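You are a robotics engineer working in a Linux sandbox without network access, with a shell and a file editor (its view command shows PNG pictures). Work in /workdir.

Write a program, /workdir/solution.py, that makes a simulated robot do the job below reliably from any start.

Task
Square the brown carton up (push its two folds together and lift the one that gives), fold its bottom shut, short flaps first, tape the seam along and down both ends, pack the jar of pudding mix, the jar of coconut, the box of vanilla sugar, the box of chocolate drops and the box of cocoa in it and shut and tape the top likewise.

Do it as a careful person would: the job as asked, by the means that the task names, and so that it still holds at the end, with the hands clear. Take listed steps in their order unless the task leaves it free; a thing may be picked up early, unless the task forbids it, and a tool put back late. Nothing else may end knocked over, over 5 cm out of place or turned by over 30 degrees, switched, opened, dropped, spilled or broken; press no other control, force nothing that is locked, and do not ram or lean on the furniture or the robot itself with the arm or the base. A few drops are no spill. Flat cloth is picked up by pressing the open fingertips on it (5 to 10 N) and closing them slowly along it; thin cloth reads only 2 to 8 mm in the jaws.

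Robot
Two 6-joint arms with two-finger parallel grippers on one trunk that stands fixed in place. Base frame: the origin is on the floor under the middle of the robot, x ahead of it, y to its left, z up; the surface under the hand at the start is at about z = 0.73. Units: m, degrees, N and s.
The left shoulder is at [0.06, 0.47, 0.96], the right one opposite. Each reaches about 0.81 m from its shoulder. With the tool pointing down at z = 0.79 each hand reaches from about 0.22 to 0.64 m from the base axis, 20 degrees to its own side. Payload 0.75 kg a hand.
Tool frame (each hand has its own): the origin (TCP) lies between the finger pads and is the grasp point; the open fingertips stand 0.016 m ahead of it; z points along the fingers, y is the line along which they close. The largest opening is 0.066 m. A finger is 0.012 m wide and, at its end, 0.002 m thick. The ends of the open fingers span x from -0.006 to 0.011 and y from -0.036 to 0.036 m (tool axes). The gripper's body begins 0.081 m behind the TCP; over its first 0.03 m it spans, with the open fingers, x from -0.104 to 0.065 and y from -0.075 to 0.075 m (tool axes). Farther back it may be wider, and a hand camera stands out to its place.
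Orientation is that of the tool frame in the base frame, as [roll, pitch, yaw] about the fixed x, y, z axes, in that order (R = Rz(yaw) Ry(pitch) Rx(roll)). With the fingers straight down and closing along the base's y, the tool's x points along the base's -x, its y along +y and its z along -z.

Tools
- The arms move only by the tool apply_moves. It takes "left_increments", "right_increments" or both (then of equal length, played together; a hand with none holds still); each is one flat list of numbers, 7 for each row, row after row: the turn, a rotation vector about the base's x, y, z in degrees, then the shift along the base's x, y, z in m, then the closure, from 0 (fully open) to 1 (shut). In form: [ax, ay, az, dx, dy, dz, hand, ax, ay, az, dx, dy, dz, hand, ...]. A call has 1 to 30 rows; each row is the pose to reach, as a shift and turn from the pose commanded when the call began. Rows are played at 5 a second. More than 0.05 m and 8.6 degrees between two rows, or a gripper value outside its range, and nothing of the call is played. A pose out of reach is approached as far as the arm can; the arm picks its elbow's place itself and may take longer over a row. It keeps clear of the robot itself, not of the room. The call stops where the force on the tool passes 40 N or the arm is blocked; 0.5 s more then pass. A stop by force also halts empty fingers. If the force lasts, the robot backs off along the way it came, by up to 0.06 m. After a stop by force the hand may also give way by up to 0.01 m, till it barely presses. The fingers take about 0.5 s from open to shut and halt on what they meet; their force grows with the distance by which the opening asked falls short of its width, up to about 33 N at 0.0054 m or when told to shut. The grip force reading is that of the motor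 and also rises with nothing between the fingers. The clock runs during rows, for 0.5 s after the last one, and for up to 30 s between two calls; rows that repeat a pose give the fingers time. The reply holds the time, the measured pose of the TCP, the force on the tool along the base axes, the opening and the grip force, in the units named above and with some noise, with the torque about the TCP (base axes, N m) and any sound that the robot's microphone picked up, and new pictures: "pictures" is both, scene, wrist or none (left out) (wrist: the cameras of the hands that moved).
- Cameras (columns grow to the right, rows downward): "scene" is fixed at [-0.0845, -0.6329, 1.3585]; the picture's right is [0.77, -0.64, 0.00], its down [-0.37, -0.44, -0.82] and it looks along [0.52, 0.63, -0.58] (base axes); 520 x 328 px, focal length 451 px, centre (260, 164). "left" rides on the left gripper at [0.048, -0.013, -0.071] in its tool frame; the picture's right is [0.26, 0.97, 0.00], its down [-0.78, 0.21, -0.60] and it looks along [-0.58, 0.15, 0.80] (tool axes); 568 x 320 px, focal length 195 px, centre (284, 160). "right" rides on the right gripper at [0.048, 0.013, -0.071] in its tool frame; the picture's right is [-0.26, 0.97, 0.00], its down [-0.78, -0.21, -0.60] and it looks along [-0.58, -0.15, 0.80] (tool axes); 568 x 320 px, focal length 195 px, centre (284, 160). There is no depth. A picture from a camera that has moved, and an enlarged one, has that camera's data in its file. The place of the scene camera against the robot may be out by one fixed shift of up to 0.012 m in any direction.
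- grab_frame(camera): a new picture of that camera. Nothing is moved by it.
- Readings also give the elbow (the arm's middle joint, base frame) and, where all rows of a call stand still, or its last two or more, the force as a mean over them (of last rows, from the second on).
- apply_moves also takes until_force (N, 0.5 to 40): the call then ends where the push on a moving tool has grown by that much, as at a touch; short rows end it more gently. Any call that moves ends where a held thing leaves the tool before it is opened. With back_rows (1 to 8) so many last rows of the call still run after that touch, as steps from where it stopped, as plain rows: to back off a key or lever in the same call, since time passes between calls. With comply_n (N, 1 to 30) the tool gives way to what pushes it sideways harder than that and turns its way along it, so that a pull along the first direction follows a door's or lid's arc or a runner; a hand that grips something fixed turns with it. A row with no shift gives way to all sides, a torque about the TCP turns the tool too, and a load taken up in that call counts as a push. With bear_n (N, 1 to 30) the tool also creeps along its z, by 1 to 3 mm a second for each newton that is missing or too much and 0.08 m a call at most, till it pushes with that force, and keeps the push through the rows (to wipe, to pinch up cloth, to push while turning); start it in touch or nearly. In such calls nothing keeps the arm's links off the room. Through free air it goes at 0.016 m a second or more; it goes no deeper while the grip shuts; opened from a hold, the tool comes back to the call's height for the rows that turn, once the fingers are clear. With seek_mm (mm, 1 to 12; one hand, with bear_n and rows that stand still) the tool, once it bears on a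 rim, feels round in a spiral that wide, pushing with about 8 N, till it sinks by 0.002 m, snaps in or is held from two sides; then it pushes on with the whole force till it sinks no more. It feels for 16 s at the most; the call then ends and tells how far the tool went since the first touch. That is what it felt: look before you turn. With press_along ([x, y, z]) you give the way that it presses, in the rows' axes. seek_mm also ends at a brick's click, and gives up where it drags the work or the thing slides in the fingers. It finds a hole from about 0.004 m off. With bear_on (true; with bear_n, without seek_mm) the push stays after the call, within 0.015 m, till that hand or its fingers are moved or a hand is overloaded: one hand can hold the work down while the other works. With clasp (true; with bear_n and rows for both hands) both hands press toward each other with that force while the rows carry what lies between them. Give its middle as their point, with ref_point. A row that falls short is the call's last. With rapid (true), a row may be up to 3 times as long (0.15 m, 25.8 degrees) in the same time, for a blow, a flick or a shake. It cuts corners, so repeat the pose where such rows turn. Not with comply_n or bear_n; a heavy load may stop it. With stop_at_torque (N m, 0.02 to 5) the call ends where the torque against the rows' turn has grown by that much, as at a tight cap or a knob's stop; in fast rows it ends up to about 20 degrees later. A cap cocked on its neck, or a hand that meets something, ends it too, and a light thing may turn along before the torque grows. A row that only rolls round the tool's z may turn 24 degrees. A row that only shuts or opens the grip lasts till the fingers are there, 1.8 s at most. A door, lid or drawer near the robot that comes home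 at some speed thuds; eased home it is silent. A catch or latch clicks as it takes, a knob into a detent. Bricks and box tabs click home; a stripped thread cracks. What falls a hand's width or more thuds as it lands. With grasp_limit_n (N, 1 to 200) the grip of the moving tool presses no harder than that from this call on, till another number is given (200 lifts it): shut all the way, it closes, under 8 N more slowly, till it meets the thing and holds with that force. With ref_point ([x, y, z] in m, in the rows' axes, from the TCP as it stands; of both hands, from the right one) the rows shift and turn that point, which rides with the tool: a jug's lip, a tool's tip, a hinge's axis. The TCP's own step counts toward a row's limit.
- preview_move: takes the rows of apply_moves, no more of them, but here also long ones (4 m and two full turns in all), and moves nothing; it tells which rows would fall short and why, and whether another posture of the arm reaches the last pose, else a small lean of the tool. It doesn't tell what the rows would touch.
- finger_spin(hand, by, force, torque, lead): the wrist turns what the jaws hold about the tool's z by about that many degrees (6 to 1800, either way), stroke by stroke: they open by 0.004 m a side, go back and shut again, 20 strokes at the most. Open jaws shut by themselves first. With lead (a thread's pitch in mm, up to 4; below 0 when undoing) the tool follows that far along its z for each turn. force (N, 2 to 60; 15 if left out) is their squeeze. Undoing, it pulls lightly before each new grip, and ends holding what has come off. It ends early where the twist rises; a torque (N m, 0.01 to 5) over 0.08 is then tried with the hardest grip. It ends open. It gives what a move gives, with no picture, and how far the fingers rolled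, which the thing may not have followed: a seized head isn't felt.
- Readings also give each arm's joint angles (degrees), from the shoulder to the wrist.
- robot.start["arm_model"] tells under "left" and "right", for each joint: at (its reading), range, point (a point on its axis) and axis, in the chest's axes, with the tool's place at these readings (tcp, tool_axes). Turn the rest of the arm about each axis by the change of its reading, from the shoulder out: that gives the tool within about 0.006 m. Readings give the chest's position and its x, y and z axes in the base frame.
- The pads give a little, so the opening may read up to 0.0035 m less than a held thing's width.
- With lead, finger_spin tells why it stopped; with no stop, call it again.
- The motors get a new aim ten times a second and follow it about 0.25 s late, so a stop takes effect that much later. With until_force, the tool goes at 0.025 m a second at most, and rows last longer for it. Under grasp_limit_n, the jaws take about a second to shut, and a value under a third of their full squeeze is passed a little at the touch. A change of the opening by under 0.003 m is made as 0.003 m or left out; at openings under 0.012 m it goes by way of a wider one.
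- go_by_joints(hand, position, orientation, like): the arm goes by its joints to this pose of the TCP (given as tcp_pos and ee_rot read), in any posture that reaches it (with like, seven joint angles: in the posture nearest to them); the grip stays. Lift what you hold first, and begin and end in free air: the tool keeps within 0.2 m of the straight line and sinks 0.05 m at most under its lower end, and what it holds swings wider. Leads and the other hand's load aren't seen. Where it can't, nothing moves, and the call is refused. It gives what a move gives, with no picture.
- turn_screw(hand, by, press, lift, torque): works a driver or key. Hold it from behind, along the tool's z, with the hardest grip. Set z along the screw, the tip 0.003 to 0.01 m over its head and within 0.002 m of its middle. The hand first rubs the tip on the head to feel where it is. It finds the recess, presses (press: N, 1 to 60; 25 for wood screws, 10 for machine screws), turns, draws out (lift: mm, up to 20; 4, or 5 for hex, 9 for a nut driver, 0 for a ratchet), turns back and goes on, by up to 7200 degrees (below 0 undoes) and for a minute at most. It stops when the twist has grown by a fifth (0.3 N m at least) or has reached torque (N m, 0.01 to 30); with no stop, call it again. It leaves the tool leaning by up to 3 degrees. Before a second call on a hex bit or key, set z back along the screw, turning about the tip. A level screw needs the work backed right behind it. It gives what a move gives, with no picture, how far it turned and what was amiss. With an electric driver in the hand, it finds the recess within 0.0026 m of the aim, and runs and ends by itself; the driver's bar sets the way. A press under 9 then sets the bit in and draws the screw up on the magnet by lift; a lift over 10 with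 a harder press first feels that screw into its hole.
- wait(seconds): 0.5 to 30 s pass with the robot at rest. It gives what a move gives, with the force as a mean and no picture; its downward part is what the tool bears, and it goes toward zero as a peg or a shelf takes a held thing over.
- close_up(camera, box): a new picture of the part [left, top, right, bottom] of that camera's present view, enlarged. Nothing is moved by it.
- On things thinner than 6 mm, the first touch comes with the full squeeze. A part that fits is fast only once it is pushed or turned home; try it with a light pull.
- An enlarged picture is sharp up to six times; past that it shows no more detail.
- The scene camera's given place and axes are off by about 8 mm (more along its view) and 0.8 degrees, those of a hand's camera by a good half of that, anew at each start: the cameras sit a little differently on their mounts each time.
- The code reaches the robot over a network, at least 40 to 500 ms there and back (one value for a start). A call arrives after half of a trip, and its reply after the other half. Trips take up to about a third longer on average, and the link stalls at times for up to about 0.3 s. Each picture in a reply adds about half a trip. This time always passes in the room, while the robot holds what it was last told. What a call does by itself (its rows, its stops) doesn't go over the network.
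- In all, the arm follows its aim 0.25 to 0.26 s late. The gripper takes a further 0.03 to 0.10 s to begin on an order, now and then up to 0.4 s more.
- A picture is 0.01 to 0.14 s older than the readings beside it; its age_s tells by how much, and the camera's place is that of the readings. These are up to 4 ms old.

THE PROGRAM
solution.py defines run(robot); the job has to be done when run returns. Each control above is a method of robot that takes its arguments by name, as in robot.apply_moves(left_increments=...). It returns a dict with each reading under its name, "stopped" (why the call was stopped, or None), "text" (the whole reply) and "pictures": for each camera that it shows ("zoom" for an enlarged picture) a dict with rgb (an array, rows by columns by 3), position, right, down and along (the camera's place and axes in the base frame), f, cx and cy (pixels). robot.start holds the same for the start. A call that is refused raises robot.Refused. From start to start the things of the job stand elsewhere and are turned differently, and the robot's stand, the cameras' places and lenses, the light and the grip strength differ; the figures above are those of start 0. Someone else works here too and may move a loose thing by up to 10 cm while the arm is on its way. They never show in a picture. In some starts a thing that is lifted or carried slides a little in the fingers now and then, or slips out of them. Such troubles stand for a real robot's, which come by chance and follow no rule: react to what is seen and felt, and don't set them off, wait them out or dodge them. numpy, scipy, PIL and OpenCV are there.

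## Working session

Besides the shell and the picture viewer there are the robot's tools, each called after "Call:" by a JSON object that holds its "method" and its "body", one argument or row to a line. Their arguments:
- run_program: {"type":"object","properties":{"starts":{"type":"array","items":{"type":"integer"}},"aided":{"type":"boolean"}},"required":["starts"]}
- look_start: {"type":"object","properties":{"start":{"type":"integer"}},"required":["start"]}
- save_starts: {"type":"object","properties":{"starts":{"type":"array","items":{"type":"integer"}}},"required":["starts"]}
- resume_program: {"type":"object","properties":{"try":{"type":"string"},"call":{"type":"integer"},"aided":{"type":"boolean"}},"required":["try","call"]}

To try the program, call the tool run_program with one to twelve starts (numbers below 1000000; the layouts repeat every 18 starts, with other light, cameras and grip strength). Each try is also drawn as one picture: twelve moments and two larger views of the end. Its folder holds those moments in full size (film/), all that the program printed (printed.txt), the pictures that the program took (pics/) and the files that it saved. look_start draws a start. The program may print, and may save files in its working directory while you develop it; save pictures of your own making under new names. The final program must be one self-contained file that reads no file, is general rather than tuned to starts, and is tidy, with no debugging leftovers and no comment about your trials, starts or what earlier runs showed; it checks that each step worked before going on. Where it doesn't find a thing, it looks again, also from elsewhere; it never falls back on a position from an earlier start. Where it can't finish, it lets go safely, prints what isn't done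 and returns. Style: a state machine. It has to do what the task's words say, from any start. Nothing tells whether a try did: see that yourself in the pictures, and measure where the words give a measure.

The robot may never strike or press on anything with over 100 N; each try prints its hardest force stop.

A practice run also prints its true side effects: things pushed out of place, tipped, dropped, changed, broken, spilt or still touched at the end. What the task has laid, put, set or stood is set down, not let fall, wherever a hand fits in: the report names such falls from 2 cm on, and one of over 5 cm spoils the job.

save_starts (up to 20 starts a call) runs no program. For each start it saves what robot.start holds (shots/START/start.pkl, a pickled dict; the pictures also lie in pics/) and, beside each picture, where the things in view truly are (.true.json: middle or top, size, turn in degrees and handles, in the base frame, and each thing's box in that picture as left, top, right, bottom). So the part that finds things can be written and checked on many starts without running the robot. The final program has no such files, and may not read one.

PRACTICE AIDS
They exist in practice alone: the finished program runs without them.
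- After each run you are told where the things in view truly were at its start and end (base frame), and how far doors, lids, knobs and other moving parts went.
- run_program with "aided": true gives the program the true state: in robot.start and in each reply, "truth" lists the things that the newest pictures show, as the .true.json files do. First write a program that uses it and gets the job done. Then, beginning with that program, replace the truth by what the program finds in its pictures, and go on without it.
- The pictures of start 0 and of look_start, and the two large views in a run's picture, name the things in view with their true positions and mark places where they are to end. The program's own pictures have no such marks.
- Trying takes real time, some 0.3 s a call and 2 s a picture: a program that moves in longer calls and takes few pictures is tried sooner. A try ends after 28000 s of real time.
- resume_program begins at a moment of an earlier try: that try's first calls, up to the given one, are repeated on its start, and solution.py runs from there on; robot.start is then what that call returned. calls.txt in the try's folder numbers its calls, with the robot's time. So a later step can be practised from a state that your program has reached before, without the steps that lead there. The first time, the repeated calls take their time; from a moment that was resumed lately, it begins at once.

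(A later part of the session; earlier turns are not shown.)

```bash
cd /workdir && cat src/b_rig.py
```

```text
# ---------------------------------------------------------------- moving the arms

# How far each joint trails its aim: by friction, by more friction and by sag for each metre of the
# leverage that the arm's weight has on it, and by giving way to each N m of a push.
FRICTION, MORE_FRICTION = np.array([0.22, 0.42, 0.42, 0.2, 0.28, 0.25]), np.array([0, 0.62, 0.16, 1, 0, 0])
SAG, GIVE = np.array([0, 1.2, 0.5, 2.5, 1.3, 0]), np.array([0.25, 0.2, 0.2, 0.75, 0.5, 5.5])
FURNITURE = [Box(np.array([0.5, 0, TABLE - 0.25]), np.eye(3), np.array([1, 2, 0.245])),
             Box(np.array([0, 0, 0.6]), np.eye(3), np.array([0.183, 0.615, 0.24]))]


def fell_short(text, rows):
    """Whether the reply to a move tells of a row that was missed widely, or of the last one."""
    misses = re.findall(r'row (\d+): [^;]*; short by ([\d.]+) m and ([\d.]+) deg', text)
    return 'as far as the arm can' in text and not (
        misses and all(int(row) < rows and float(shift) < 0.015 and float(spin) < 6 for row, shift, spin in misses))


class Arm:
    """One arm's plan in true joint angles, and the aim that brings its soft joints there."""

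    def __init__(self, hand, reading):
        self.hand = hand
        self.zero = np.zeros(6)       # true joint angles less the read ones
        self.width = OPEN
        self.load = np.zeros((0, 4))  # what it carries, as balls in the tool frame
        self.lever = np.zeros(3)      # where it pushes, in the tool frame
        self.adopt(reading)

    def read_joints(self, reading):
        return np.delete(reading[self.hand + '_joint angles'], 2)

    def read_pose(self, reading):
        return (np.array(reading[self.hand + '_tcp_pos']),
                Rotation.from_euler('xyz', reading[self.hand + '_ee_rot'], degrees=True).as_matrix())

    def adopt(self, reading):
        """Plan on from where the arm stands."""
        self.sent = self.read_pose(reading)
        self.q = self.read_joints(reading) + self.zero
        self.p, self.R = links(self.hand, self.q)[:2]
        self.way, self.bias, self.push = np.zeros(6), np.zeros(6), np.zeros(3)

    def rezero(self, zero):
        self.q, self.zero = self.q + zero - self.zero, zero
        self.p, self.R = links(self.hand, self.q)[:2]

    def row(self, q):
        """The pose to command, and the closure, for the arm to come to q and exert its push."""
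        self.way = np.clip(self.way + (q - self.q) / 0.15, -1, 1)
        self.q, arm = q, links(self.hand, q)
        slopes = jacobian(self.hand, arm)
        torque = np.r_[self.push, np.cross(arm.R @ self.lever, self.push)] @ slopes
        leverage = -slopes[2]
        leverage[1:3] += np.cross([arm.elbow + arm.wrist - 2 * SHOULDER[self.hand], arm.wrist - arm.elbow], -Z) @ arm.axes[1]
        trail = self.way * (FRICTION + MORE_FRICTION * np.abs(leverage)) - SAG * leverage + GIVE * torque
        aim = links(self.hand, q - self.zero + trail + self.bias)
        return aim.p, aim.R, float(np.clip(1 - self.width / OPEN, 0, 1))

    def balls(self, q, width=None, laden=True):
        body = arm_balls(self.hand, q, self.width if width is None else width)
        return np.vstack([body, moved(self.load, *links(self.hand, q)[:2])]) if laden and len(self.load) else body


class Rig:
    """Both arms, and what they have to keep clear of."""

    def __init__(self, robot):
        self.robot = robot
        self.reading = dict(robot.start)
        self.arm = {hand: Arm(hand, robot.start) for hand in HANDS}
        self.obstacles = {}
        self.heard = ''

    def call(self, control, **arguments):
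        try:
            reply = getattr(self.robot, control)(**arguments)
        except self.robot.Refused as refusal:
            raise Trouble(f'{control} was refused: {refusal}')
        self.reading.update(reply)
        self.heard += ' '.join(line for line in reply['text'].split('\n') if line.startswith('heard'))
        return reply

    def wait(self, seconds):
        self.call('wait', seconds=seconds)

    def joints(self, hand):
        return self.arm[hand].read_joints(self.reading) + self.arm[hand].zero

    def pose(self, hand):
        """Where the tool truly is."""
        arm = self.arm[hand]
        p, R = arm.read_pose(self.reading)
        read, true = links(hand, arm.read_joints(self.reading)), links(hand, self.joints(hand))
        return true.p + p - read.p, true.R @ read.R.T @ R

    def tip(self, hand):
        p, R = self.pose(hand)
        return p + R @ FINGERTIP

    def opening(self, hand):
        return self.reading[hand + '_opening']

    def send(self, rows, **options):
        """Plays rows (hand -> list of pose and closure), cutting up those that are too long."""
        short, at = {hand: [] for hand in rows}, {hand: self.arm[hand].sent for hand in rows}
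        for row in zip(*rows.values()):
            steps = {hand: (p - at[hand][0], turn_of(R @ at[hand][1].T), closure)
                     for hand, (p, R, closure) in zip(rows, row)}
            count = int(max(max(norm(shift) / 0.048, norm(spin) / 8.3) for shift, spin, _ in steps.values())) + 1
            for hand, (shift, spin, closure) in steps.items():
                short[hand] += [(at[hand][0] + shift * k / count, turn(spin * k / count) @ at[hand][1], closure)
                                for k in range(1, count + 1)]
                at[hand] = short[hand][-1][:2]
        for first in range(0, max(map(len, short.values())), 30):
            increments = {}
            for hand, path in short.items():
                arm, part = self.arm[hand], path[first:first + 30]
                increments[hand + '_increments'] = [float(value) for p, R, closure in part for value in
                                                    (*turn_of(R @ arm.sent[1].T), *(p - arm.sent[0]), closure)]
                arm.sent = part[-1][:2]
            reply = self.call('apply_moves', **increments, pictures='none', **options)
            if reply['stopped'] or fell_short(reply['text'], len(part)):
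                for hand in rows:
                    self.arm[hand].adopt(reply)
                raise Trouble(reply['stopped'] or 'a pose was out of reach')

    def go(self, *keys, step=0.025, spin=5, rows=1, settle=0, **options):
        """Straight lines through keys (hand -> Goal), at `step` and `spin` a row at most."""
        path = {hand: [] for hand in HANDS if any(hand in key for key in keys)}
        before = {hand: dict(vars(self.arm[hand])) for hand in path}
        for key in keys:
            legs, count = {}, rows
            for hand in path:
                arm = self.arm[hand]
                goal = key.get(hand, Goal(push=arm.push))
                p, R = arm.p if goal.p is None else goal.p, arm.R if goal.R is None else goal.R
                push = np.zeros(3) if goal.push is None else goal.push
                legs[hand] = arm.p, p - arm.p, arm.R, turn_of(R @ arm.R.T), arm.push, push - arm.push
                arm.p, arm.R, arm.width = p, R, arm.width if goal.width is None else goal.width
                count = max(count, int(np.ceil(max(norm(legs[hand][1]) / step, norm(legs[hand][3]) / spin))))
            for part, (hand, leg) in itertools.product(np.arange(1, count + 1) / count, legs.items()):
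                arm, (p, shift, R, roll, push, more) = self.arm[hand], leg
                q = follow(hand, p + shift * part, turn(roll * part) @ R, arm.q)
                if margin(q) < min(0, margin(arm.q) - 0.01):
                    for each in path:
                        vars(self.arm[each]).update(before[each])
                    raise Trouble(f'the {hand} arm cannot follow its path')
                arm.push = push + more * part
                path[hand].append(arm.row(q))
        self.send(path, **options)
        for _ in range(settle):
            self.settle(*path)

    def settle(self, *hands):
        """Takes up what the joints have fallen short by; for hands that touch nothing."""
        hands = [hand for hand in hands if norm(self.pose(hand)[0] - self.arm[hand].p) > 0.0012]
        for hand in hands:
            arm = self.arm[hand]
            short = np.clip(arm.q - self.joints(hand), -2, 2)
            arm.bias = arm.bias + short * 0.6
            arm.way = np.clip(arm.way + np.where(np.abs(short) > 0.15, np.sign(short), 0), -1, 1)
        if hands:
            self.send({hand: [self.arm[hand].row(self.arm[hand].q)] for hand in hands})

    def by(self, hand, shift, width=None):
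        return {hand: Goal(self.arm[hand].p + shift, width=width)}

    def grip(self, hand, width, **options):
        self.go({hand: Goal(width=width, push=self.arm[hand].push)}, rows=3, **options)
        return self.opening(hand)

    def anchor(self, hand):
        """At the start and after a stop the motors' aim is not the measured pose; this ties the two."""
        arm = self.arm[hand]
        q = arm.q - arm.zero
        aim = links(hand, q)
        self.call('go_by_joints', hand=hand, position=aim.p.tolist(), like=np.insert(q, 2, 0).tolist(),
                  orientation=Rotation.from_matrix(aim.R).as_euler('xyz', degrees=True).tolist())
        arm.adopt(self.reading)
        arm.sent = aim.p, aim.R

    def room(self, hand, q, other=None, width=None, ignore=()):
        """How near the arm at q comes to an obstacle or to the balls of the other arm."""
        balls = self.arm[hand].balls(q, width, 'load' not in ignore)
        gap = box_gap(balls, FURNITURE + [box for name, box in self.obstacles.items() if name not in ignore])
        return gap if other is None else min(gap, ball_gap(balls[::2], other[::2]) - 0.01)

    def route(self, hand, goal, other):
        """A free way in joint space to the joint angles `goal`, with two bends at most."""
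        start, dice = self.arm[hand].q, np.random.default_rng(0)
        ends = [(links(hand, q).p, self.room(hand, q, other) - 0.003) for q in (start, goal)]

        def free(a, b):
            count = int(np.abs((b - a) / [4, 4, 4, 8, 8, 10]).max()) + 1
            for part in (dice.permutation(count) + 0.5) / count:
                q = a + (b - a) * part
                at = links(hand, q).p
                if self.room(hand, q, other) < min(0.03, *(gap + 0.2 * norm(at - p) for p, gap in ends)):
                    return False
            return True

        ways = [[start, goal]]
        for i in range(500):
            bend = dice.normal(size=6) * [15, 15, 20, 20, 20, 20] * (0.3 + i / 300) - [0, 12, 0, 0, 0, 0]
            parts = [dice.uniform(0.1, 0.9)] if i % 2 else [0.1, 0.9]
            via = [start + (goal - start) * part + bend for part in parts]
            if all(margin(q) > 5 and q[4] > 10 for q in via):
                ways.append([start, *via, goal])
        for way in sorted(ways, key=lambda way: np.abs(np.diff(way, axis=0) * [2, 2, 2, 1, 1, 1]).max(1).sum()):
            if all(free(a, b) for a, b in zip(way, way[1:])):
                return self.paced(hand, way)
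        raise Trouble(f'the {hand} arm finds no free way')

    def paced(self, hand, way):
        """The joint angles of each row along a way."""
        path, pace = [], 0.7 if len(self.arm[hand].load) else 1
        for a, b in zip(way, way[1:]):
            poses = [links(hand, a + (b - a) * part) for part in np.linspace(0, 1, 6)]
            most = max(max(norm(m.p - n.p) / 0.04, norm(turn_of(m.R @ n.R.T)) / 7.8) for m, n in zip(poses, poses[1:]))
            count = int(max(5 * most, np.abs(b - a).max() / 13) / pace) + 1
            path += [a + (b - a) * k / count for k in range(1, count + 1)]
        return path

    def travel(self, goals, settle=0):
        """Takes hands (hand -> Goal) through free air, both at once where that is safe."""
        ends = {hand: joints_for(hand, goal.p, goal.R) for hand, goal in goals.items()}
        for hand, goal in goals.items():
            if margin(ends[hand]) < 0:
                raise Trouble(f'the {hand} arm cannot reach its goal')
            arm = self.arm[hand]
            arm.width, arm.bias, arm.push = arm.width if goal.width is None else goal.width, np.zeros(6), np.zeros(3)
        at = {hand: self.arm[hand].balls(self.arm[hand].q) for hand in HANDS}
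        order = sorted(goals, key=lambda hand: -ball_gap(self.arm[hand].balls(ends[hand]), at[OTHER[hand]]))
        paths = {}
        for hand in order:
            paths[hand] = self.route(hand, ends[hand], at[OTHER[hand]])
            at[hand] = self.arm[hand].balls(ends[hand])
        if len(order) == 2:
            first, second = order
            for lag in range(0, len(paths[first]) + 4, 4):
                late = [self.arm[second].q] * lag + paths[second]
                pairs = zip(paths[first][1::2], (late + late[-1:] * len(paths[first]))[1::2])
                if all(ball_gap(self.arm[first].balls(a)[::2], self.arm[second].balls(b)[::2]) > 0.05 for a, b in pairs):
                    break
            paths[second] = late
        count = max(map(len, paths.values()))
        rows = {hand: [self.arm[hand].row(q) for q in (path + path[-1:] * count)[:count]] for hand, path in paths.items()}
        for hand in goals:
            self.arm[hand].p, self.arm[hand].R = links(hand, ends[hand])[:2]
        self.send(rows)
        for hand in goals:
            if np.abs(self.joints(hand) - ends[hand]).max() > 8:
                self.arm[hand].adopt(self.reading)
                raise Trouble(f'the {hand} arm ended in another posture')
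        for _ in range(settle):
            self.settle(*goals)

    def rate(self, hand, goals, ignore=(), other=None):
        """The least room (m) along a path of goals, and its least margin (degrees) to a joint's end or a straight wrist."""
        q, room, spare = None, np.inf, np.inf
        for goal in goals:
            last, q = q, joints_for(hand, goal.p, goal.R, q)
            if margin(q) < 0 or (last is not None and np.abs(q - last)[3] > 70):
                return -1., -99.
            room, spare = min(room, self.room(hand, q, other, goal.width, ignore)), min(spare, margin(q), abs(q[4]))
        return room, spare
```

```bash
cd /workdir && sed -n 340,680p src/d_job.py
```

```text
        rig.go({hand: grasp.taking(thing.place)}, step=0.012)
        if norm(rig.pose(hand)[0] - rig.arm[hand].p) > 0.012 or abs(rig.grip(hand, 0) - thing.waist) > 0.009:
            rig.grip(hand, OPEN)
            raise Trouble(f'the {thing.name} is not in the fingers')
        off = (rig.pose(hand)[0] - rig.arm[hand].p) @ rig.arm[hand].R * [1, 0, 1]
        note('grip', rig.opening(hand), off, look=False)
        lift = 0.07 + abs(grasp.askew[2, 0]) * thing.size[0] / 2
        grasp = grasp._replace(goal=shifted(grasp.goal, grasp.goal.R @ off))
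        del rig.obstacles[thing.name]
        rig.arm[hand].load = moved(thing.balls, -grasp.goal.p @ grasp.goal.R, grasp.goal.R.T)
        self.holding[hand] = thing, grasp
        if thing is self.gun and self.gun_home is None:
            self.gun_home = thing.place
        rig.go(rig.by(hand, Z * lift), step=0.015)
        self.check_hold(hand)
        return grasp

    def check_hold(self, hand):
        if self.rig.opening(hand) < EMPTY:
            raise Trouble(f'the {self.holding[hand][0].name} has slipped from the fingers')

    def let_go(self, hand, width):
        self.rig.arm[hand].load, self.rig.arm[hand].lever = np.zeros((0, 4)), np.zeros(3)
        thing, _ = self.holding.pop(hand)
        self.rig.grip(hand, width)
        return thing

    def in_the_way(self, thing):
        x, y = thing.place[:2]
        return y < self.packing_place[1] + 0.23 or norm(thing.place[:2] - SHOULDER[LEFT][:2]) > 0.56

    def free_spots(self, thing, hand):
        """Bare spots for a thing: out of the way, or, from the right hand, within the left one's reach."""
        others = [box for name, box in self.rig.obstacles.items() if name != thing.name]
        spots = []
        for x, y in itertools.product(np.arange(self.edge + 0.05, 0.6, 0.02), np.arange(-0.1, 0.68, 0.02)):
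            reach = norm([x, y] - SHOULDER[LEFT][:2])
            suits = (0.27 < reach < 0.52 and y > self.packing_place[1] + 0.26) if hand == LEFT else (
                reach < 0.64 and norm([x, y] - SHOULDER[RIGHT][:2]) < 0.66)
            if suits:
                gap = box_gap(np.array([[x, y, TABLE + 0.01, 0.04]]), others)
                if gap > 0.01 and (hand == RIGHT or self.bare.around(x, y, 0.045).mean() > 0.8):
                    spots.append((y * 0.3 + abs(reach - 0.42) * 0.5 + max(0, 0.045 - gap) * 8, x, y))
        return [spot[1:] for spot in sorted(spots)]

    def clear(self):
        """Puts one of the goods aside that stand where the carton is to be worked on."""
        waiting = [thing for thing in self.goods if self.in_the_way(thing)]
        if not waiting:
            return 'position'
        self.move_aside(sorted(waiting, key=lambda thing: norm(thing.place[:2] - SHOULDER[LEFT][:2])))
        return 'clear'

    def move_aside(self, things):
        """Moves the first of the things that can be grasped; if none can, the first one is drawn nearer."""
        for awkward, hand, thing in itertools.product((False, True), HANDS, things):
            if self.grasps(thing, hand, awkward=awkward):
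                self.stand_by(OTHER[hand])
                self.pick(thing, lambda: self.grasps(thing, hand) or self.grasps(thing, hand, awkward=True))
                return self.put_aside(hand)
        self.draw_nearer(things[0])

    def draw_nearer(self, thing):
        """Slides a thing over the table, under two fingertips."""
        rig, plans = self.rig, []
        self.count('drawing nearer')
        self.search(thing, LEFT)
        top = on_table(*thing.place[:2]) + Z * thing.size[2]
        for hand, dip, aside, roll in itertools.product(HANDS, (65, 55, 45, 35), range(-60, 61, 20), (0, 180)):
            R = tool(heading(top - SHOULDER[hand]), dip, roll)
            way = Rz(heading(SHOULDER[hand] - top) + aside) @ X
            path = [tips(top + way * (far - 0.006) + Z * z, R, 0.02, -Z * force) for far, z, force in
                    ((0, 0.05, 0), (0, 0.015, 0), (0, 0, 4), (0.04, 0, 4), (0.08, 0, 4), (0.08, 0.05, 0))]
            room, spare = rig.rate(hand, path, ignore=[thing.name])
            track = np.vstack([moved(thing.balls, top * [1, 1, 0] + Z * TABLE + way * far, Rz(thing.place[2])) for far in (0.04, 0.08)])
            room = min(room, box_gap(track, [box for name, box in rig.obstacles.items() if name != thing.name]))
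            plans.append((min(room, 0.015) * 2000 + min(spare, 15) + dip / 10 - abs(aside) / 10 + 5 * (hand == LEFT), hand, way, path))
        _, hand, way, path = max(plans, key=lambda plan: plan[0])
        self.stand_by(OTHER[hand])
        rig.travel({hand: path[0]}, settle=1)
        rig.go(*[{hand: goal} for goal in path[1:]], step=0.008)
        thing.place = thing.place + way * 0.08
        self.search(thing, hand)

    def put_aside(self, hand):
        """Sets what a hand holds down on a free spot."""
        rig, (thing, grasp) = self.rig, self.holding[hand]
        held_yaw = heading(rig.arm[hand].R @ grasp.goal.R.T @ X)
        for (x, y), more in itertools.product(self.free_spots(thing, hand), (0, 30, -30, 60, -60)):
            yaw = held_yaw + heading([x, y] - SHOULDER[hand][:2]) - heading(rig.arm[hand].p - SHOULDER[hand]) + more
            down = grasp.holding(on_table(x, y), Rz(yaw), width=0)
            away = grasp.holding(on_table(x, y), Rz(yaw), 0.07)
            room, spare = rig.rate(hand, [shifted(down, Z * 0.06), shifted(down, Z * 0.015)._replace(width=OPEN), away])
            if room > 0.012 and spare > 12:
                break
        else:
            raise Trouble(f'there is no room for the {thing.name}')
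        rig.travel({hand: shifted(down, Z * 0.06)}, settle=1)
        self.check_hold(hand)
        rig.go({hand: shifted(down, Z * 0.01)}, step=0.015)
        rig.go({hand: shifted(down, -Z * 0.002)}, step=0.006)
        thing.place = np.array([x, y, yaw])
        rig.obstacles[thing.name] = thing.box()
        self.let_go(hand, grasp.goal.width)
        rig.go({hand: away}, step=0.02)

    def stand_by(self, hand):
        """Takes a hand back to its own side."""
        p = SHOULDER[hand] + [0.28, 0.03 * MIRROR[hand], 0.03]
        if norm(self.rig.arm[hand].p - p) > 0.16:
            self.rig.travel({hand: Goal(p, tool(0, 80))})

    # ------------------------------------------------------------ squaring the carton up

    def position(self):
        """Slides the flat carton, under two fingertips, to where both hands have room."""
        rig, carton = self.rig, self.inspect()
        error = self.opening_place - carton.numbers[:3]
        if norm(error[:2]) < 0.015 and abs(error[2]) < 4:
            return 'pry'
        self.count('sliding the carton')
        self.stand_by(LEFT)

        detour = max(0, 0.003 * abs(error[2]) - norm(error[:2]) / 2)

        def press(part, height, force=0):
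            """The carton turns with the fingers only while it slides, so a short way is made longer."""
            x, y, yaw = carton.numbers[:3] + error * part + Y * detour * (1 - abs(2 * part - 1))
            return {RIGHT: tips(on_table(x, y) + Rz(yaw) @ [0, -0.09, height], Rz(yaw) @ DOWN, OPEN, -Z * force)}

        rig.travel(press(0, 0.04), settle=1)
        for height in (0.012, 0.008, 0.004, 0):
            rig.go(press(0, height), step=0.008)
            top = rig.tip(RIGHT)[2] - TABLE
            if top > height + 0.0035:
                break
        rig.go(*[press(part, top, 12) for part in (0, 0.25, 0.5, 0.75, 1)], step=0.006, spin=2)
        note('slid', top, look=False)
        rig.go(press(1, 0.02), press(1, 0.07))
        carton.numbers[:3] = self.opening_place
        rig.obstacles['carton'] = carton.box()
        return 'position'

    def pry(self):
        """One fingertip pins the lower layer by the strip of flap that it shows; another lifts the right fold."""
        rig, carton = self.rig, self.carton
        at, v = carton.at, carton.axes[:, 1]
        lifting = frame(v * cos(52) - Z * sin(52), v)

        def pin(x, z, force=0):
            return {LEFT: tips(at(x, -0.005, z) + pinning[:, 0] * 0.005, pinning, 0, -Z * force)}

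        def wedge(y, z):
            return {RIGHT: finger(at(-0.11, y, z), lifting)}

        def lift(angle, under=0.018):
            return wedge(-0.11 - WIDTH * cos(angle) + under, WIDTH * sin(angle) - 0.008)

        for dip, lean, most in ((48, 6, 47), (52, 7, 46), (56, 8, 44)):
            pinning = Rz(22) @ frame(-v * cos(dip) - Z * sin(dip), v) @ Ry(-lean)
            if rig.rate(LEFT, [pin(-0.134, z)[LEFT] for z in (0.05, 0)])[1] > 10:
                break
        rig.travel({**pin(-0.134, 0.05), **wedge(-0.277, 0.05)})
        rig.go({**pin(-0.134, 0.012), **wedge(-0.277, 0.012)}, settle=1)
        rig.go({**pin(-0.134, -0.003), **wedge(-0.277, -0.002)}, step=0.005)
        table, ground = rig.tip(LEFT)[2] - TABLE, (rig.tip(RIGHT) - lifting[:, 1] * OPEN / 2)[2] - TABLE
        rig.go(pin(-0.133, table + 0.011), pin(-0.13, table + 0.006), step=0.004, settle=3)
        note('over', (rig.tip(LEFT) - pinning[:, 0] * 0.005 - carton.origin) @ carton.axes - Z * table, ground, look=False)
        rig.go(pin(-0.1205, table + 0.006), step=0.004)
        rig.go(pin(-0.121, table + 0.003, 20), rows=3)
        note('pin', (rig.tip(LEFT) - pinning[:, 0] * 0.005 - carton.origin) @ carton.axes - Z * table)
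        if rig.tip(LEFT)[2] < TABLE + table + 0.006:
            rig.go(wedge(-0.252, ground), lift(10, 0.012), lift(20), lift(30), lift(40), lift(most, 0.014), step=0.006)
            note('lifted')
            rig.wait(4)
            rig.go(lift(40, 0.01), lift(30, 0), lift(22, -0.025), step=0.01)
        rig.go(wedge(-0.29, 0.1), step=0.02)
        rig.go(pin(-0.128, 0.012), pin(-0.14, 0.06), step=0.012)
        carton.numbers[3] = 12
        rig.obstacles['carton'] = carton.box()
        return 'judge_opening'

    def judge_opening(self):
        """Goes on when the carton is square, or, after three squeezes, so nearly that its flaps will square it."""
        opened = self.inspect().numbers[3]
        if opened > (85 if self.tries.get(('squeezing', 0), 0) < 3 else 78):
            self.done.add('squaring the carton up')
            return 'stand'
        self.count('prying' if opened < 7 else 'squeezing')
        return 'position' if opened < 7 else 'squeeze'

    def squeeze(self):
        """Pushes the two folds together, on past square, and holds them there, since they spring back."""
        rig, carton = self.rig, self.carton
        opened, v = carton.numbers[3], carton.axes[:, 1]

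        def stop(y, z):
            return {LEFT: tips(carton.at(0, y, z), frame(-v * cos(52) - Z * sin(52), v))}

        def astride(angle, inward=0., lower=0.):
            y = -0.11 - WIDTH * cos(angle) - CARD * sin(angle) + 0.02 / np.tan(np.radians(max(angle, 72)))
            return {RIGHT: finger(carton.at(0, y + inward, WIDTH * sin(angle) - 0.013 - lower),
                                  frame(v * cos(72) - Z * sin(72), v))}

        def both(angle):
            return {**stop(*np.array([0.111, -0.003]) + np.multiply([0.06, 0.04], np.interp(angle, [92, 110], [0, 1]))),
                    **astride(angle, np.interp(angle, [15, 30, 90, 110], [0.005, 0.012, 0.006, 0]),
                              np.interp(angle, [60, 90], [0, 0.014]))}

        rig.travel({**stop(0.13, 0.06), **astride(opened, -0.022, -0.06)}, settle=1)
        rig.go({**stop(0.125, 0.002), **astride(opened, -0.022)}, step=0.015)
        rig.go(both(opened), step=0.006)
        rig.go(*map(both, np.arange(opened + 3, 122, 3)))
        for angle in range(123, 136, 2):
            rig.go(both(angle))
            note('bend', angle, rig.tip(RIGHT)[2] - TABLE)
            if norm(rig.reading['right_wrist_force']) > 29 or rig.pose(RIGHT)[0][2] > rig.arm[RIGHT].p[2] + 0.0115:
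                break
        rig.wait(24)
        rig.go(*[astride(angle, 0, 0.005) for angle in range(131, 85, -4)], astride(80, 0, -0.01), astride(78, 0, -0.05))
        carton.numbers[3] = 91
        rig.obstacles['carton'] = carton.box()
        return 'judge_opening'

    def stand(self):
        """Takes the lying carton by the upper flap of its open end, and stands it with that end up."""
        rig, carton = self.rig, self.carton
        if carton.rest == 'lying':
            stood, across, foot = Carton('bottom up', [*self.folding_place, 0, 0, 0, 0, 0]), 90, 0.1255
            crease = np.array([-0.0505, -WIDTH * cos(carton.numbers[3]), WIDTH + 1.5 * CARD])
        else:
            stood, across, foot = Carton('upright', [*self.packing_place, 0, 0, 0, 0, 0]), 180, 0.0525
            crease = np.array([-0.047, 0, LENGTH + 1.5 * CARD])
        middle = (crease + Z * CARD / 2) * [0, 0.5, 0.5]

        def carry(tilt, width=0., back=0., lift=None):
            axes = Rz(carton.yaw + wrap(stood.yaw - across - carton.yaw) * tilt / 90) @ Ry(tilt)
            flap, start = Ry(np.interp(tilt, [0, 30], [bend, 0])), carton.at(*middle)
            centre = start + (stood.origin - start) * tilt / 90
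            lift = np.interp(tilt, [0, 45, 75, 90], [0.012, 0.04, 0.04, 0.02]) if lift is None else lift
            centre[2] = TABLE + foot * sin(tilt) + middle[2] * cos(tilt) + lift
            R = flap @ frame(Rz(azimuth) @ X, side)
            return tips(centre + axes @ (crease - middle + flap @ [-0.04, 0, 0] - R[:, 2] * back), axes @ R, width)

        plans = []
        for hand, azimuth, side, bend in itertools.product(HANDS, range(-30, 31, 15), (-Z, Z), (8, 18)):
            path = ([carry(0, 0.045, 0.055, 0.03), carry(0, 0.045, 0.055, 0), carry(0, 0.045, 0, 0)]
                    + [carry(tilt) for tilt in range(5, 91, 5)] + [carry(90, lift=-0.001), carry(90, 0.04, 0.045, 0)])
            room, spare = rig.rate(hand, path, ignore=['carton'])
            plans.append((min(room, 0.015) * 1000 + min(spare, 25) - abs(azimuth) / 10 - bend / 10, hand, path, azimuth, side[2], bend))
        note('best', *np.array(max(plans, key=lambda plan: plan[0]), object)[[0, 1, 3, 4, 5]], look=False)
        _, hand, path = max(plans, key=lambda plan: plan[0])[:3]
        keys = [{hand: goal} for goal in path]
        self.stand_by(OTHER[hand])
        rig.travel(keys[0])
        rig.go(keys[1], settle=1)
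        rig.go(keys[2], step=0.015)
        self.pinch(hand)
        self.turning_into(stood)
        rig.go(*keys[3:-2])
        note('hanging')
        rig.go(keys[-2], step=0.005)
        rig.grip(hand, 0.04)
        rig.go(keys[-1], step=0.015)
        return 'judge_rest'

    def pinch(self, hand):
        if not 0.0012 < self.rig.grip(hand, 0) < 0.01:
            raise Trouble(f'the {hand} hand has not got the flap')

    def turning_into(self, carton):
        self.carton, self.unturned = carton, self.carton
        self.rig.obstacles['carton'] = carton.box()

    def judge_rest(self):
        """Tells whether the carton has been turned or rests as before, and what comes next."""
        rest = self.inspect().rest
        self.count(f'turning the carton from {rest}')
        if rest == 'bottom up':
            return 'tip_over' if 'taping the bottom' in self.done else 'fold_shorts'
        return {'lying': 'judge_opening', 'on its side': 'stand', 'upright': 'splay'}[rest]

    # ------------------------------------------------------------ shutting an end

    def shift(self, place):
        """Takes the standing carton to a place by one of its long flaps; False if it is there already."""
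        rig, carton = self.rig, self.inspect()
        error = place - carton.numbers[:3]
        if norm(error[:2]) < 0.018 and abs(error[2]) < 6:
            return False
        self.count('shifting the carton', 8)

        def carry(part, lift, width=0., back=0.):
            there = Carton(carton.rest, [*(carton.numbers[:3] + error * part), *carton.numbers[3:]])
            R = there.axes @ Rx(carton.angle(out) * out[1]) @ Ry(lean) @ Rz(roll) @ DOWN
            return tips(there.on_flap(out, carton.angle(out), 0.04) + Z * lift - R[:, 2] * back, R, width)

        plans = []
        for hand, out, roll, lean in itertools.product(HANDS, (Y, -Y), (0, 180), (0, 15, -15, 30, -30)):
            path = ([carry(0, 0, 0.05, 0.055), carry(0, 0, 0.05)] + [carry(part, 0.006) for part in np.linspace(0, 1, 6)]
                    + [carry(1, -0.002), carry(1, 0, 0.045, 0.055)])
            room, spare = rig.rate(hand, path, ignore=['carton'])
            plans.append((min(room, 0.02) * 1000 + min(spare, 25) - abs(lean) / 5, hand, path))
        merit, hand, path = max(plans, key=lambda plan: plan[0])
        note('merit', merit, hand, look=False)
        self.stand_by(OTHER[hand])
        rig.travel({hand: path[0]}, settle=1)
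        rig.go({hand: path[1]}, step=0.015)
        self.pinch(hand)
        rig.go(*[{hand: goal} for goal in path[2:-1]], step=0.012, spin=4)
        rig.grip(hand, 0.045)
        rig.go({hand: path[-1]}, step=0.02)
        carton.numbers[:3] = place
        rig.obstacles['carton'] = carton.box()
        return True

    def fold_shorts(self):
        """Creases both short flaps well past level, so that they spring back to just over it."""
        if self.shift(self.folding_place):
            return 'fold_shorts'
        rig, carton = self.rig, self.carton
        most = 130 if carton.rest == 'bottom up' else 112

        def press(angle, force=0, rise=0.):
            goals = {}
            for hand, out, roll in ((LEFT, X, -45), (RIGHT, -X, 45)):
                R = tool(heading(carton.axes @ -out), np.interp(angle, [0, 130], [50, 65]), roll)
                goals[hand] = tips(carton.on_flap(out, angle, 0.052, 0.004) + Z * rise, R, 0,
                                   -force * carton.flap_axes(out, angle)[1])
            return goals

        rig.travel(press(-28, 0, 0.05))
        rig.go(press(-28), settle=1)
        rig.go(*[press(angle, np.interp(angle, [0, 25], [0, 5])) for angle in np.linspace(-20, most, 19)])
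        note('creased')
        rig.wait(12)
        rig.go(*[press(angle) for angle in (most - 10, 100, 85, 70, 55)], press(40, 0, 0.04))
        note('rest')
        carton.numbers[4:6] = most * 0.6
        return 'fold_longs'
```

```bash
cd /workdir && sed -n 680,1010p src/d_job.py
```

```text
    def fold_longs(self):
        """The right hand keeps both short flaps down till the first long flap lies over them."""
        if self.shift(self.work_place):
            return 'fold_longs'
        rig, carton = self.rig, self.carton
        if min(carton.numbers[6:]) > 30:
            return 'fetch_gun'
        if min(carton.numbers[4:6]) < 52:
            self.count('folding the short flaps')
            return 'fold_shorts'
        t, n, _ = carton.axes.T
        rest = 78 if carton.rest == 'bottom up' else 68
        depth = (LENGTH / 2 - FLAP * sin(rest) - 0.0308) / FINGER_TAPER

        def between(angle, width=None, rise=0., force=0):
            """The right fingers wedged between the edges of the short flaps."""
            wedged = 2 * (LENGTH / 2 - FLAP * sin(angle) - FINGER_TAPER * depth + 0.0022)
            point = carton.at(0, 0.042, carton.hinge - CARD + FLAP * cos(angle) - depth + rise)
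            return {RIGHT: tips(point, carton.axes @ Rz(87) @ DOWN, width or wedged, -Z * force)}

        def bent(out, angle):
            return np.clip((angle - carton.angle(out)) / 40, 0, 1)

        def far(angle, width=OPEN, against=0, force=8):
            """One left finger on the far flap; when that is down, the other one lies against the wall."""
            push = n * against - carton.flap_axes(-Y, angle)[1] * force * bent(-Y, angle)
            point = carton.on_flap(-Y, angle, np.interp(angle, [50, 90], [0.057, 0.047]), 0.004) + t * 0.04
            return {LEFT: finger(point, tool(carton.yaw + 145, 46, -28), width, push)}

        def near(angle, force=7):
            push = -carton.flap_axes(Y, angle)[1] * force * bent(Y, angle)
            return {RIGHT: tips(carton.on_flap(Y, angle, 0.058, 0.004) + t * 0.025, tool(carton.yaw - 90, 50), 0, push)}

        rig.travel({**between(rest, 0.04, 0.085), LEFT: shifted(far(carton.angle(-Y) - 15)[LEFT], -n * 0.025)})
        rig.go(between(rest, 0.04, 0.025), settle=1)
        rig.go(between(rest, 0.04), step=0.01, settle=1)
        rig.go(between(rest), rows=3)
        rig.go(*[between(angle, force=3) for angle in range(rest + 3, 94, 3)])
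        for _ in range(3):
            sunk = (LENGTH / 2 - FLAP - rig.opening(RIGHT) / 2) / FINGER_TAPER
            above_level = rig.tip(RIGHT)[2] + sunk - (TABLE + carton.hinge - CARD)
            if above_level > 0.003 and sunk < 0.036:
                rig.go(rig.by(RIGHT, -Z * min(above_level + 0.002, 0.008)), rows=2)
        note('down', rig.opening(RIGHT))
        rig.go(*map(far, np.arange(carton.angle(-Y) - 15, 98, 8)), far(98), far(98, 0.056))
        note('far', rig.opening(LEFT))
        self.check_flat(LEFT, rig.tip(LEFT) - rig.arm[LEFT].R[:, 1] * 0.028)
        carton.numbers[[4, 5, 7]] = 88, 88, 53
        rig.go(between(92, 0.04), between(92, 0.04, 0.11))
        rig.travel({RIGHT: shifted(near(carton.angle(Y) - 15)[RIGHT], n * 0.025)})
        rig.go(*[{**near(angle), **far(98, 0.056, 5 * cos(angle) * bent(Y, angle))}
                 for angle in (*np.arange(carton.angle(Y) - 15, 97, 7), 98)])
        note('near')
        self.check_flat(RIGHT, rig.tip(RIGHT))
        carton.numbers[6] = 53
        rig.wait(10)
        rig.go(*[{**near(angle, 0), **far(angle, force=0)} for angle in (95, 80, 65, 50, 30)], step=0.012)
        rig.go({**rig.by(LEFT, Z * 0.07), **rig.by(RIGHT, Z * 0.07)})
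        rig.obstacles['carton'] = carton.box()
        return 'fetch_gun'

    def check_flat(self, hand, fingertip):
        note('flat', fingertip[2] - TABLE - self.carton.hinge, look=False)
        if fingertip[2] > TABLE + self.carton.hinge + 0.018:
            raise Trouble(f'the flap under the {hand} hand does not go down')

    # ------------------------------------------------------------ taping

    def gun_grasps(self, place, slack):
        """Ways to come at the tape gun's handle, turned by up to `slack`, the best first."""
        found = []
        for skew, tilt in itertools.product(np.linspace(-slack, slack, 7), (6, 11, 16, 21, 26)):
            grasp = GUN_GRASP._replace(askew=Rz(skew) @ Ry(tilt))
            down = grasp.taking(place)
            path = [grasp.taking(place, back) for back in (0.07, 0.05, 0.025)] + [shifted(down, Z * z) for z in (0, 0.04, 0.08, 0.12)]
            room, spare = self.rig.rate(RIGHT, path, ignore=[self.gun.name, 'load'])
            if room > 0 and spare > 3:
                found.append(grasp._replace(cost=abs(skew) / 2 + tilt / 3 - min(spare, 16) - min(room, 0.008) * 500))
        return sorted(found, key=lambda grasp: grasp.cost)

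    def fetch_gun(self):
        """Takes the tape gun, once the long flaps are seen to lie over the short ones."""
        if min(self.inspect().numbers[6:]) < 30:
            self.count('folding the long flaps')
            return 'fold_longs'
        self.done.add('shutting the ' + self.end())
        self.take_gun()
        return 'hold_shut'

    def take_gun(self):
        if RIGHT not in self.holding:
            self.pick(self.gun, lambda: self.gun_grasps(self.gun.place, 12))

    def hold_shut(self):
        """The left fingertips press both long flaps down, and with them the carton."""
        rig, carton = self.rig, self.carton

        def astride(height, width, force=0):
            return {LEFT: tips(carton.at(0.04, 0, carton.hinge + height), tool(carton.yaw + 180, 40), width, -Z * force)}

        for height in (0.085, 0.125):
            rig.travel({**astride(0.08, OPEN), RIGHT: Roller(rig, carton, GUN_GRASP).goal(-0.15, height, 70)})
            self.check_hold(RIGHT)
            if self.gauge_gun():
                break
        rig.go(astride(0.048, OPEN), settle=1)
        rig.go(astride(0.028, 0.06, 3), astride(0.014, 0.04, 8), astride(0.002, 0.028, 16), step=0.006)
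        note('held')
        self.check_flat(LEFT, rig.tip(LEFT))
        return 'tape'

    def gauge_gun(self):
        """Sees with the left hand's camera how the tape gun has settled in the right hand."""
        views, (p, R) = self.sight.look(LEFT), self.rig.pose(RIGHT)

        def held(x):
            return Goal(GUN_GRASP.goal.p + [x[0], 0, x[1]], Ry(x[2]) @ GUN_GRASP.goal.R)

        def model(x):
            goal = held(x)
            return [([p + (part - goal.p) @ goal.R @ R.T for part in GUN_TAPE], views[0].pose)]

        found = max((fit(views, model, [0, 0, swing], [0.003, 0.005, 5], 'tape', [14, 9, 6, 4, 3]) for swing in (2, 9, -4)),
                    key=lambda found: found.quality)
        note('gauged', found.x[:2], found.x[2], found.quality * 100, look=False)
        seen = found.quality > 0.3
        self.holding[RIGHT] = self.gun, Grasp(RIGHT, held(found.x)) if seen else GUN_GRASP
        return seen

    def tape(self):
        """One strip: up the far wall, along the seam and down the near wall, where the blade cuts it."""
        rig, carton = self.rig, self.carton
        roller, t, end = Roller(rig, carton, self.holding[RIGHT][1]), carton.axes[:, 0], LENGTH / 2 + CARD + ROLLER_RADIUS

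        def aside(height, force=0):
            return {LEFT: tips(carton.at(0.02, -0.052, carton.hinge + height), tool(carton.yaw + 125, 34, -20), 0, -Z * force)}

        self.check_hold(RIGHT)
        roller.to(-end - 0.02, 0.02, 70)
        for force in (9, 12):
            roller.to(-end - 0.01, -0.055, 70)
            far = roller.lay((1, 0), -end, (-0.056, -0.038, -0.02, -0.002), 70, force)
            given = np.clip(roller.at()[0] + end - 0.006, 0, 0.04)
            if far > 1:
                break
        roller.to(-end - 0.006, 0, 70)
        roller.to(-end - 0.003, 0.026, 70)
        for landing in np.array([-0.1, -0.085]) + given:
            trim = roller.trim.copy()
            roller.to(landing, 0.022, 70)
            top = roller.lay((0, -1), ROLLER_RADIUS - 0.002, (landing, landing + 0.018), 70, 8)
            if roller.at()[0] > landing + 0.009:
                break
            roller.trim = trim
            roller.to(landing - 0.004, 0.028, 70)
        else:
            raise Trouble('the roller is caught at the edge')
        top += roller.lay((0, -1), ROLLER_RADIUS - 0.002, np.linspace(landing + 0.018, -0.025, 3)[1:], 70, 8)
        note('begun')
        rig.go(rig.by(LEFT, Z * 0.03), rig.by(LEFT, Z * 0.08 + t * 0.095 - carton.axes[:, 1] * 0.08), step=0.015)
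        carton.numbers[4:] = 88
        top += roller.lay((0, -1), ROLLER_RADIUS - 0.002, np.arange(-0.002, 0.11, 0.022), 65, 8)
        rig.travel(aside(0.04))
        rig.go(aside(0.01), aside(0.002, 16), step=0.008)
        roller.to(0.112, 0.024, 60)
        for beyond in (0.008, 0.022):
            roller.to(end + beyond + 0.004, 0.02, 30)
            roller.to(end + beyond, -0.008, 30)
            if roller.at()[2] < 0:
                break
        else:
            raise Trouble('the roller does not go down the near wall')
        near = roller.lay((-1, 0), end - 0.004, (-0.006, -0.024, -0.042, -0.06), 30, 8)
        roller.to(end - 0.004, -0.06, 52, (-8, 0))
        roller.to(end + 0.025, -0.05, 45)
        roller.to(end + 0.03, 0.08, 45)
        rig.go(rig.by(LEFT, Z * 0.06))
        note('taped', [far, top, near])
        if min(far, near) < 2 or top < 6:
            raise Trouble('the tape has not taken everywhere')
        self.strips += 1
        return 'stow_gun'

    def stow_gun(self):
        """Lays the tape gun back where it was: head first, as it hangs in the fingers."""
        rig = self.rig
        self.take_gun()
        grasp = first(self.gun_grasps(self.gun_home, 15), 'the tape gun cannot be put back')
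        down, droop = grasp.taking(self.gun_home, width=0), -0.19 * grasp.askew[2, 0]
        rig.travel({RIGHT: shifted(down, Z * (0.05 + droop))}, settle=1)
        self.check_hold(RIGHT)
        rig.go({RIGHT: shifted(down, Z * (0.01 + droop))}, step=0.015)
        rig.go({RIGHT: shifted(down, -Z * 0.003)}, step=0.006)
        self.gun.place = self.gun_home + Z * heading(grasp.askew[:, 0])
        rig.obstacles[self.gun.name] = self.gun.box()
        self.let_go(RIGHT, 0.05)
        rig.go({RIGHT: grasp.taking(self.gun_home, 0.07)}, step=0.02)
        return 'judge_tape'

    def judge_tape(self):
        """Goes on if a whole strip has been laid, and is seen to hold the flaps down."""
        carton = self.inspect()
        laid, self.strips = self.strips, 0
        note('share', carton.taped_share(self.views) * 100, look=False)
        if not laid or carton.taped_share(self.views) < 0.7 or min(carton.numbers[6:]) < 80:
            self.count('taping', 3)
            return 'fetch_gun'
        self.done.add('taping the ' + self.end())
        return 'tip_over' if self.end() == 'bottom' else 'finish'

    # ------------------------------------------------------------ turning the carton over

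    def tip_over(self):
        """A quarter turn, with the long walls clasped between the fingertips of both hands."""
        rig, carton = self.rig, self.carton
        start, end = carton.numbers[:3], np.array([max(0.41, self.packing_place[0]), -0.03, 175])

        def clasp(hand, part, gap=0., force=0, lift=0.012):
            x, y, yaw = start + (end - start) * part
            tilt, axes, out = 90 * part, Rz(yaw) @ Ry(-90 * part), Y * MIRROR[hand]
            middle = on_table(x, y) + Z * (0.1135 * sin(tilt) + 0.1255 * cos(tilt) + lift + 0.012 * sin(2 * tilt))
            R = axes @ Ry(swing) @ frame(-out * cos(lean) - X * sin(lean), Z * side)
            return tips(middle + axes @ out * (WIDTH / 2 + CARD + gap), R, OPEN, -axes @ out * force)

        paths = {}
        for hand in HANDS:
            plans = []
            for lean, swing, side in itertools.product((10, 20, 30, 40), range(-60, 16, 15), (1, -1)):
                path = ([clasp(hand, 0, 0.028, 0, 0), clasp(hand, 0, 0.008, 0, 0), clasp(hand, 0, 0, 9, 0)]
                        + [clasp(hand, part, 0, 9) for part in np.linspace(0, 1, 10)]
                        + [clasp(hand, 1, 0, 9, -0.002), clasp(hand, 1, 0.008, 0, 0), clasp(hand, 1, 0.028, 0, 0.01)])
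                room, spare = rig.rate(hand, path, ignore=['carton'])
                plans.append((min(room, 0.02) * 1000 + min(spare, 20) - lean / 4, path, lean, swing, side))
            note('best', *np.array(max(plans, key=lambda plan: plan[0]), object)[[0, 2, 3, 4]], look=False)
            paths[hand] = max(plans, key=lambda plan: plan[0])[1]
        keys = [dict(zip(HANDS, goals)) for goals in zip(*paths.values())]
        rig.travel(keys[0])
        rig.go(keys[1], settle=1)
        rig.go(keys[2], rows=4)
        note('clasped')
        self.turning_into(Carton('on its side', [*(end - [0, 0, 180]), 0, 0, 0, 0, 0]))
        rig.go(*keys[3:-3], step=0.012)
        note('turned')
        rig.go(*keys[-3:], step=0.006)
        note('released')
        return 'judge_rest'

    # ------------------------------------------------------------ packing

    def splay(self):
        """Bends both long flaps outward, each with one finger, to make room for the hand."""
        if self.shift(self.packing_place):
            return 'splay'
        rig, carton = self.rig, self.carton
        if max(carton.numbers[6:]) < -25:
            return 'pack'
        self.count('bending the flaps outward')

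        def hook(hand, angle, force=0, back=0.):
            out = Y * MIRROR[hand]
            R = carton.axes @ Ry(lean) @ frame(-Z * cos(tilt) - out * sin(tilt), out * side)
            point = carton.on_flap(out, angle, 0.054, -0.002) + R[:, 1] * side * 0.025 - R[:, 2] * back
            return tips(point, R, 0.05, carton.flap_axes(out, angle)[1] * force)

        paths = {}
        for hand in HANDS:
            plans, now = [], carton.angle(Y * MIRROR[hand])
            for lean, tilt, side in itertools.product((0, 15, 30, -15), (25, 35), (1, -1)):
                path = ([hook(hand, now + 27, 0, 0.05), hook(hand, now + 27)]
                        + [hook(hand, now + (-72 - now) * part, 8 * min(1, part * 3)) for part in np.linspace(0, 1, 10)]
                        + [hook(hand, -55), hook(hand, -20), hook(hand, -15, 0, 0.06)])
                room, spare = rig.rate(hand, path, ignore=['carton'])
                plans.append((min(room, 0.02) * 1000 + min(spare, 20) - abs(lean) / 5 - tilt / 5, path, lean, tilt, side))
            note('best', *np.array(max(plans, key=lambda plan: plan[0]), object)[[0, 2, 3, 4]], look=False)
            paths[hand] = max(plans, key=lambda plan: plan[0])[1]
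        keys = [dict(zip(HANDS, goals)) for goals in zip(*paths.values())]
        rig.travel(keys[0], settle=1)
        rig.go(*keys[1:-3], step=0.01)
        note('bent')
        rig.wait(5)
        rig.go(*keys[-3:], step=0.012)
        carton.numbers[6:] = -38
        rig.obstacles['carton'] = carton.box()
        return 'splay'

    def pack(self):
        """Sets the next of the goods down in its place in the carton, while the right hand's camera looks on."""
        rig, carton = self.rig, self.carton
        thing = next((thing for thing in self.goods if thing.place is not None), None)
        if thing is None:
            return 'fold_shorts'
        a, n, yaw, lean, tilt = SLOTS[thing.name]
        if not self.grasps(thing, LEFT, (lean,)):
            self.count(f'getting at the {thing.name}')
            waiting = [other for other in self.goods if other.place is not None]
            self.move_aside(sorted(waiting, key=lambda other: norm(other.place[:2] - thing.place[:2])))
            return 'pack'
        grasp = self.pick(thing, lambda: self.grasps(thing, LEFT, (lean,)))

        def over(height, width=0.):
            R = carton.axes @ Rz(yaw) @ Rx(tilt) @ Ry(lean) @ DOWN @ grasp.goal.R.T
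            return {LEFT: grasp.holding(carton.at(a, n, 2 * CARD + height), R, width=width)}

        rig.travel(over(0.19), settle=1)
        self.check_hold(LEFT)
        if carton.measure(self.sight.look('scene', *HANDS)) < 0.4:
            raise Trouble('the carton cannot be made out')
        rig.go(over(0.19), over(0.075), settle=1)
        rig.go(over(0.003), step=0.012)
        note('lowered', rig.opening(LEFT))
        self.check_hold(LEFT)
        if rig.pose(LEFT)[0][2] > rig.arm[LEFT].p[2] + 0.012:
            raise Trouble(f'the {thing.name} does not go down')
        rig.go(over(-0.002), step=0.005)
        thing.place = None
        self.done.add('packing the ' + thing.name)
        self.let_go(LEFT, min(OPEN, thing.waist + 0.013))
        rig.go(over(0.06, None), over(0.17, None))
        packed(self, thing)
        return 'pack'


def first(options, complaint):
    if not options:
        raise Trouble(complaint)
    return options[0]
```

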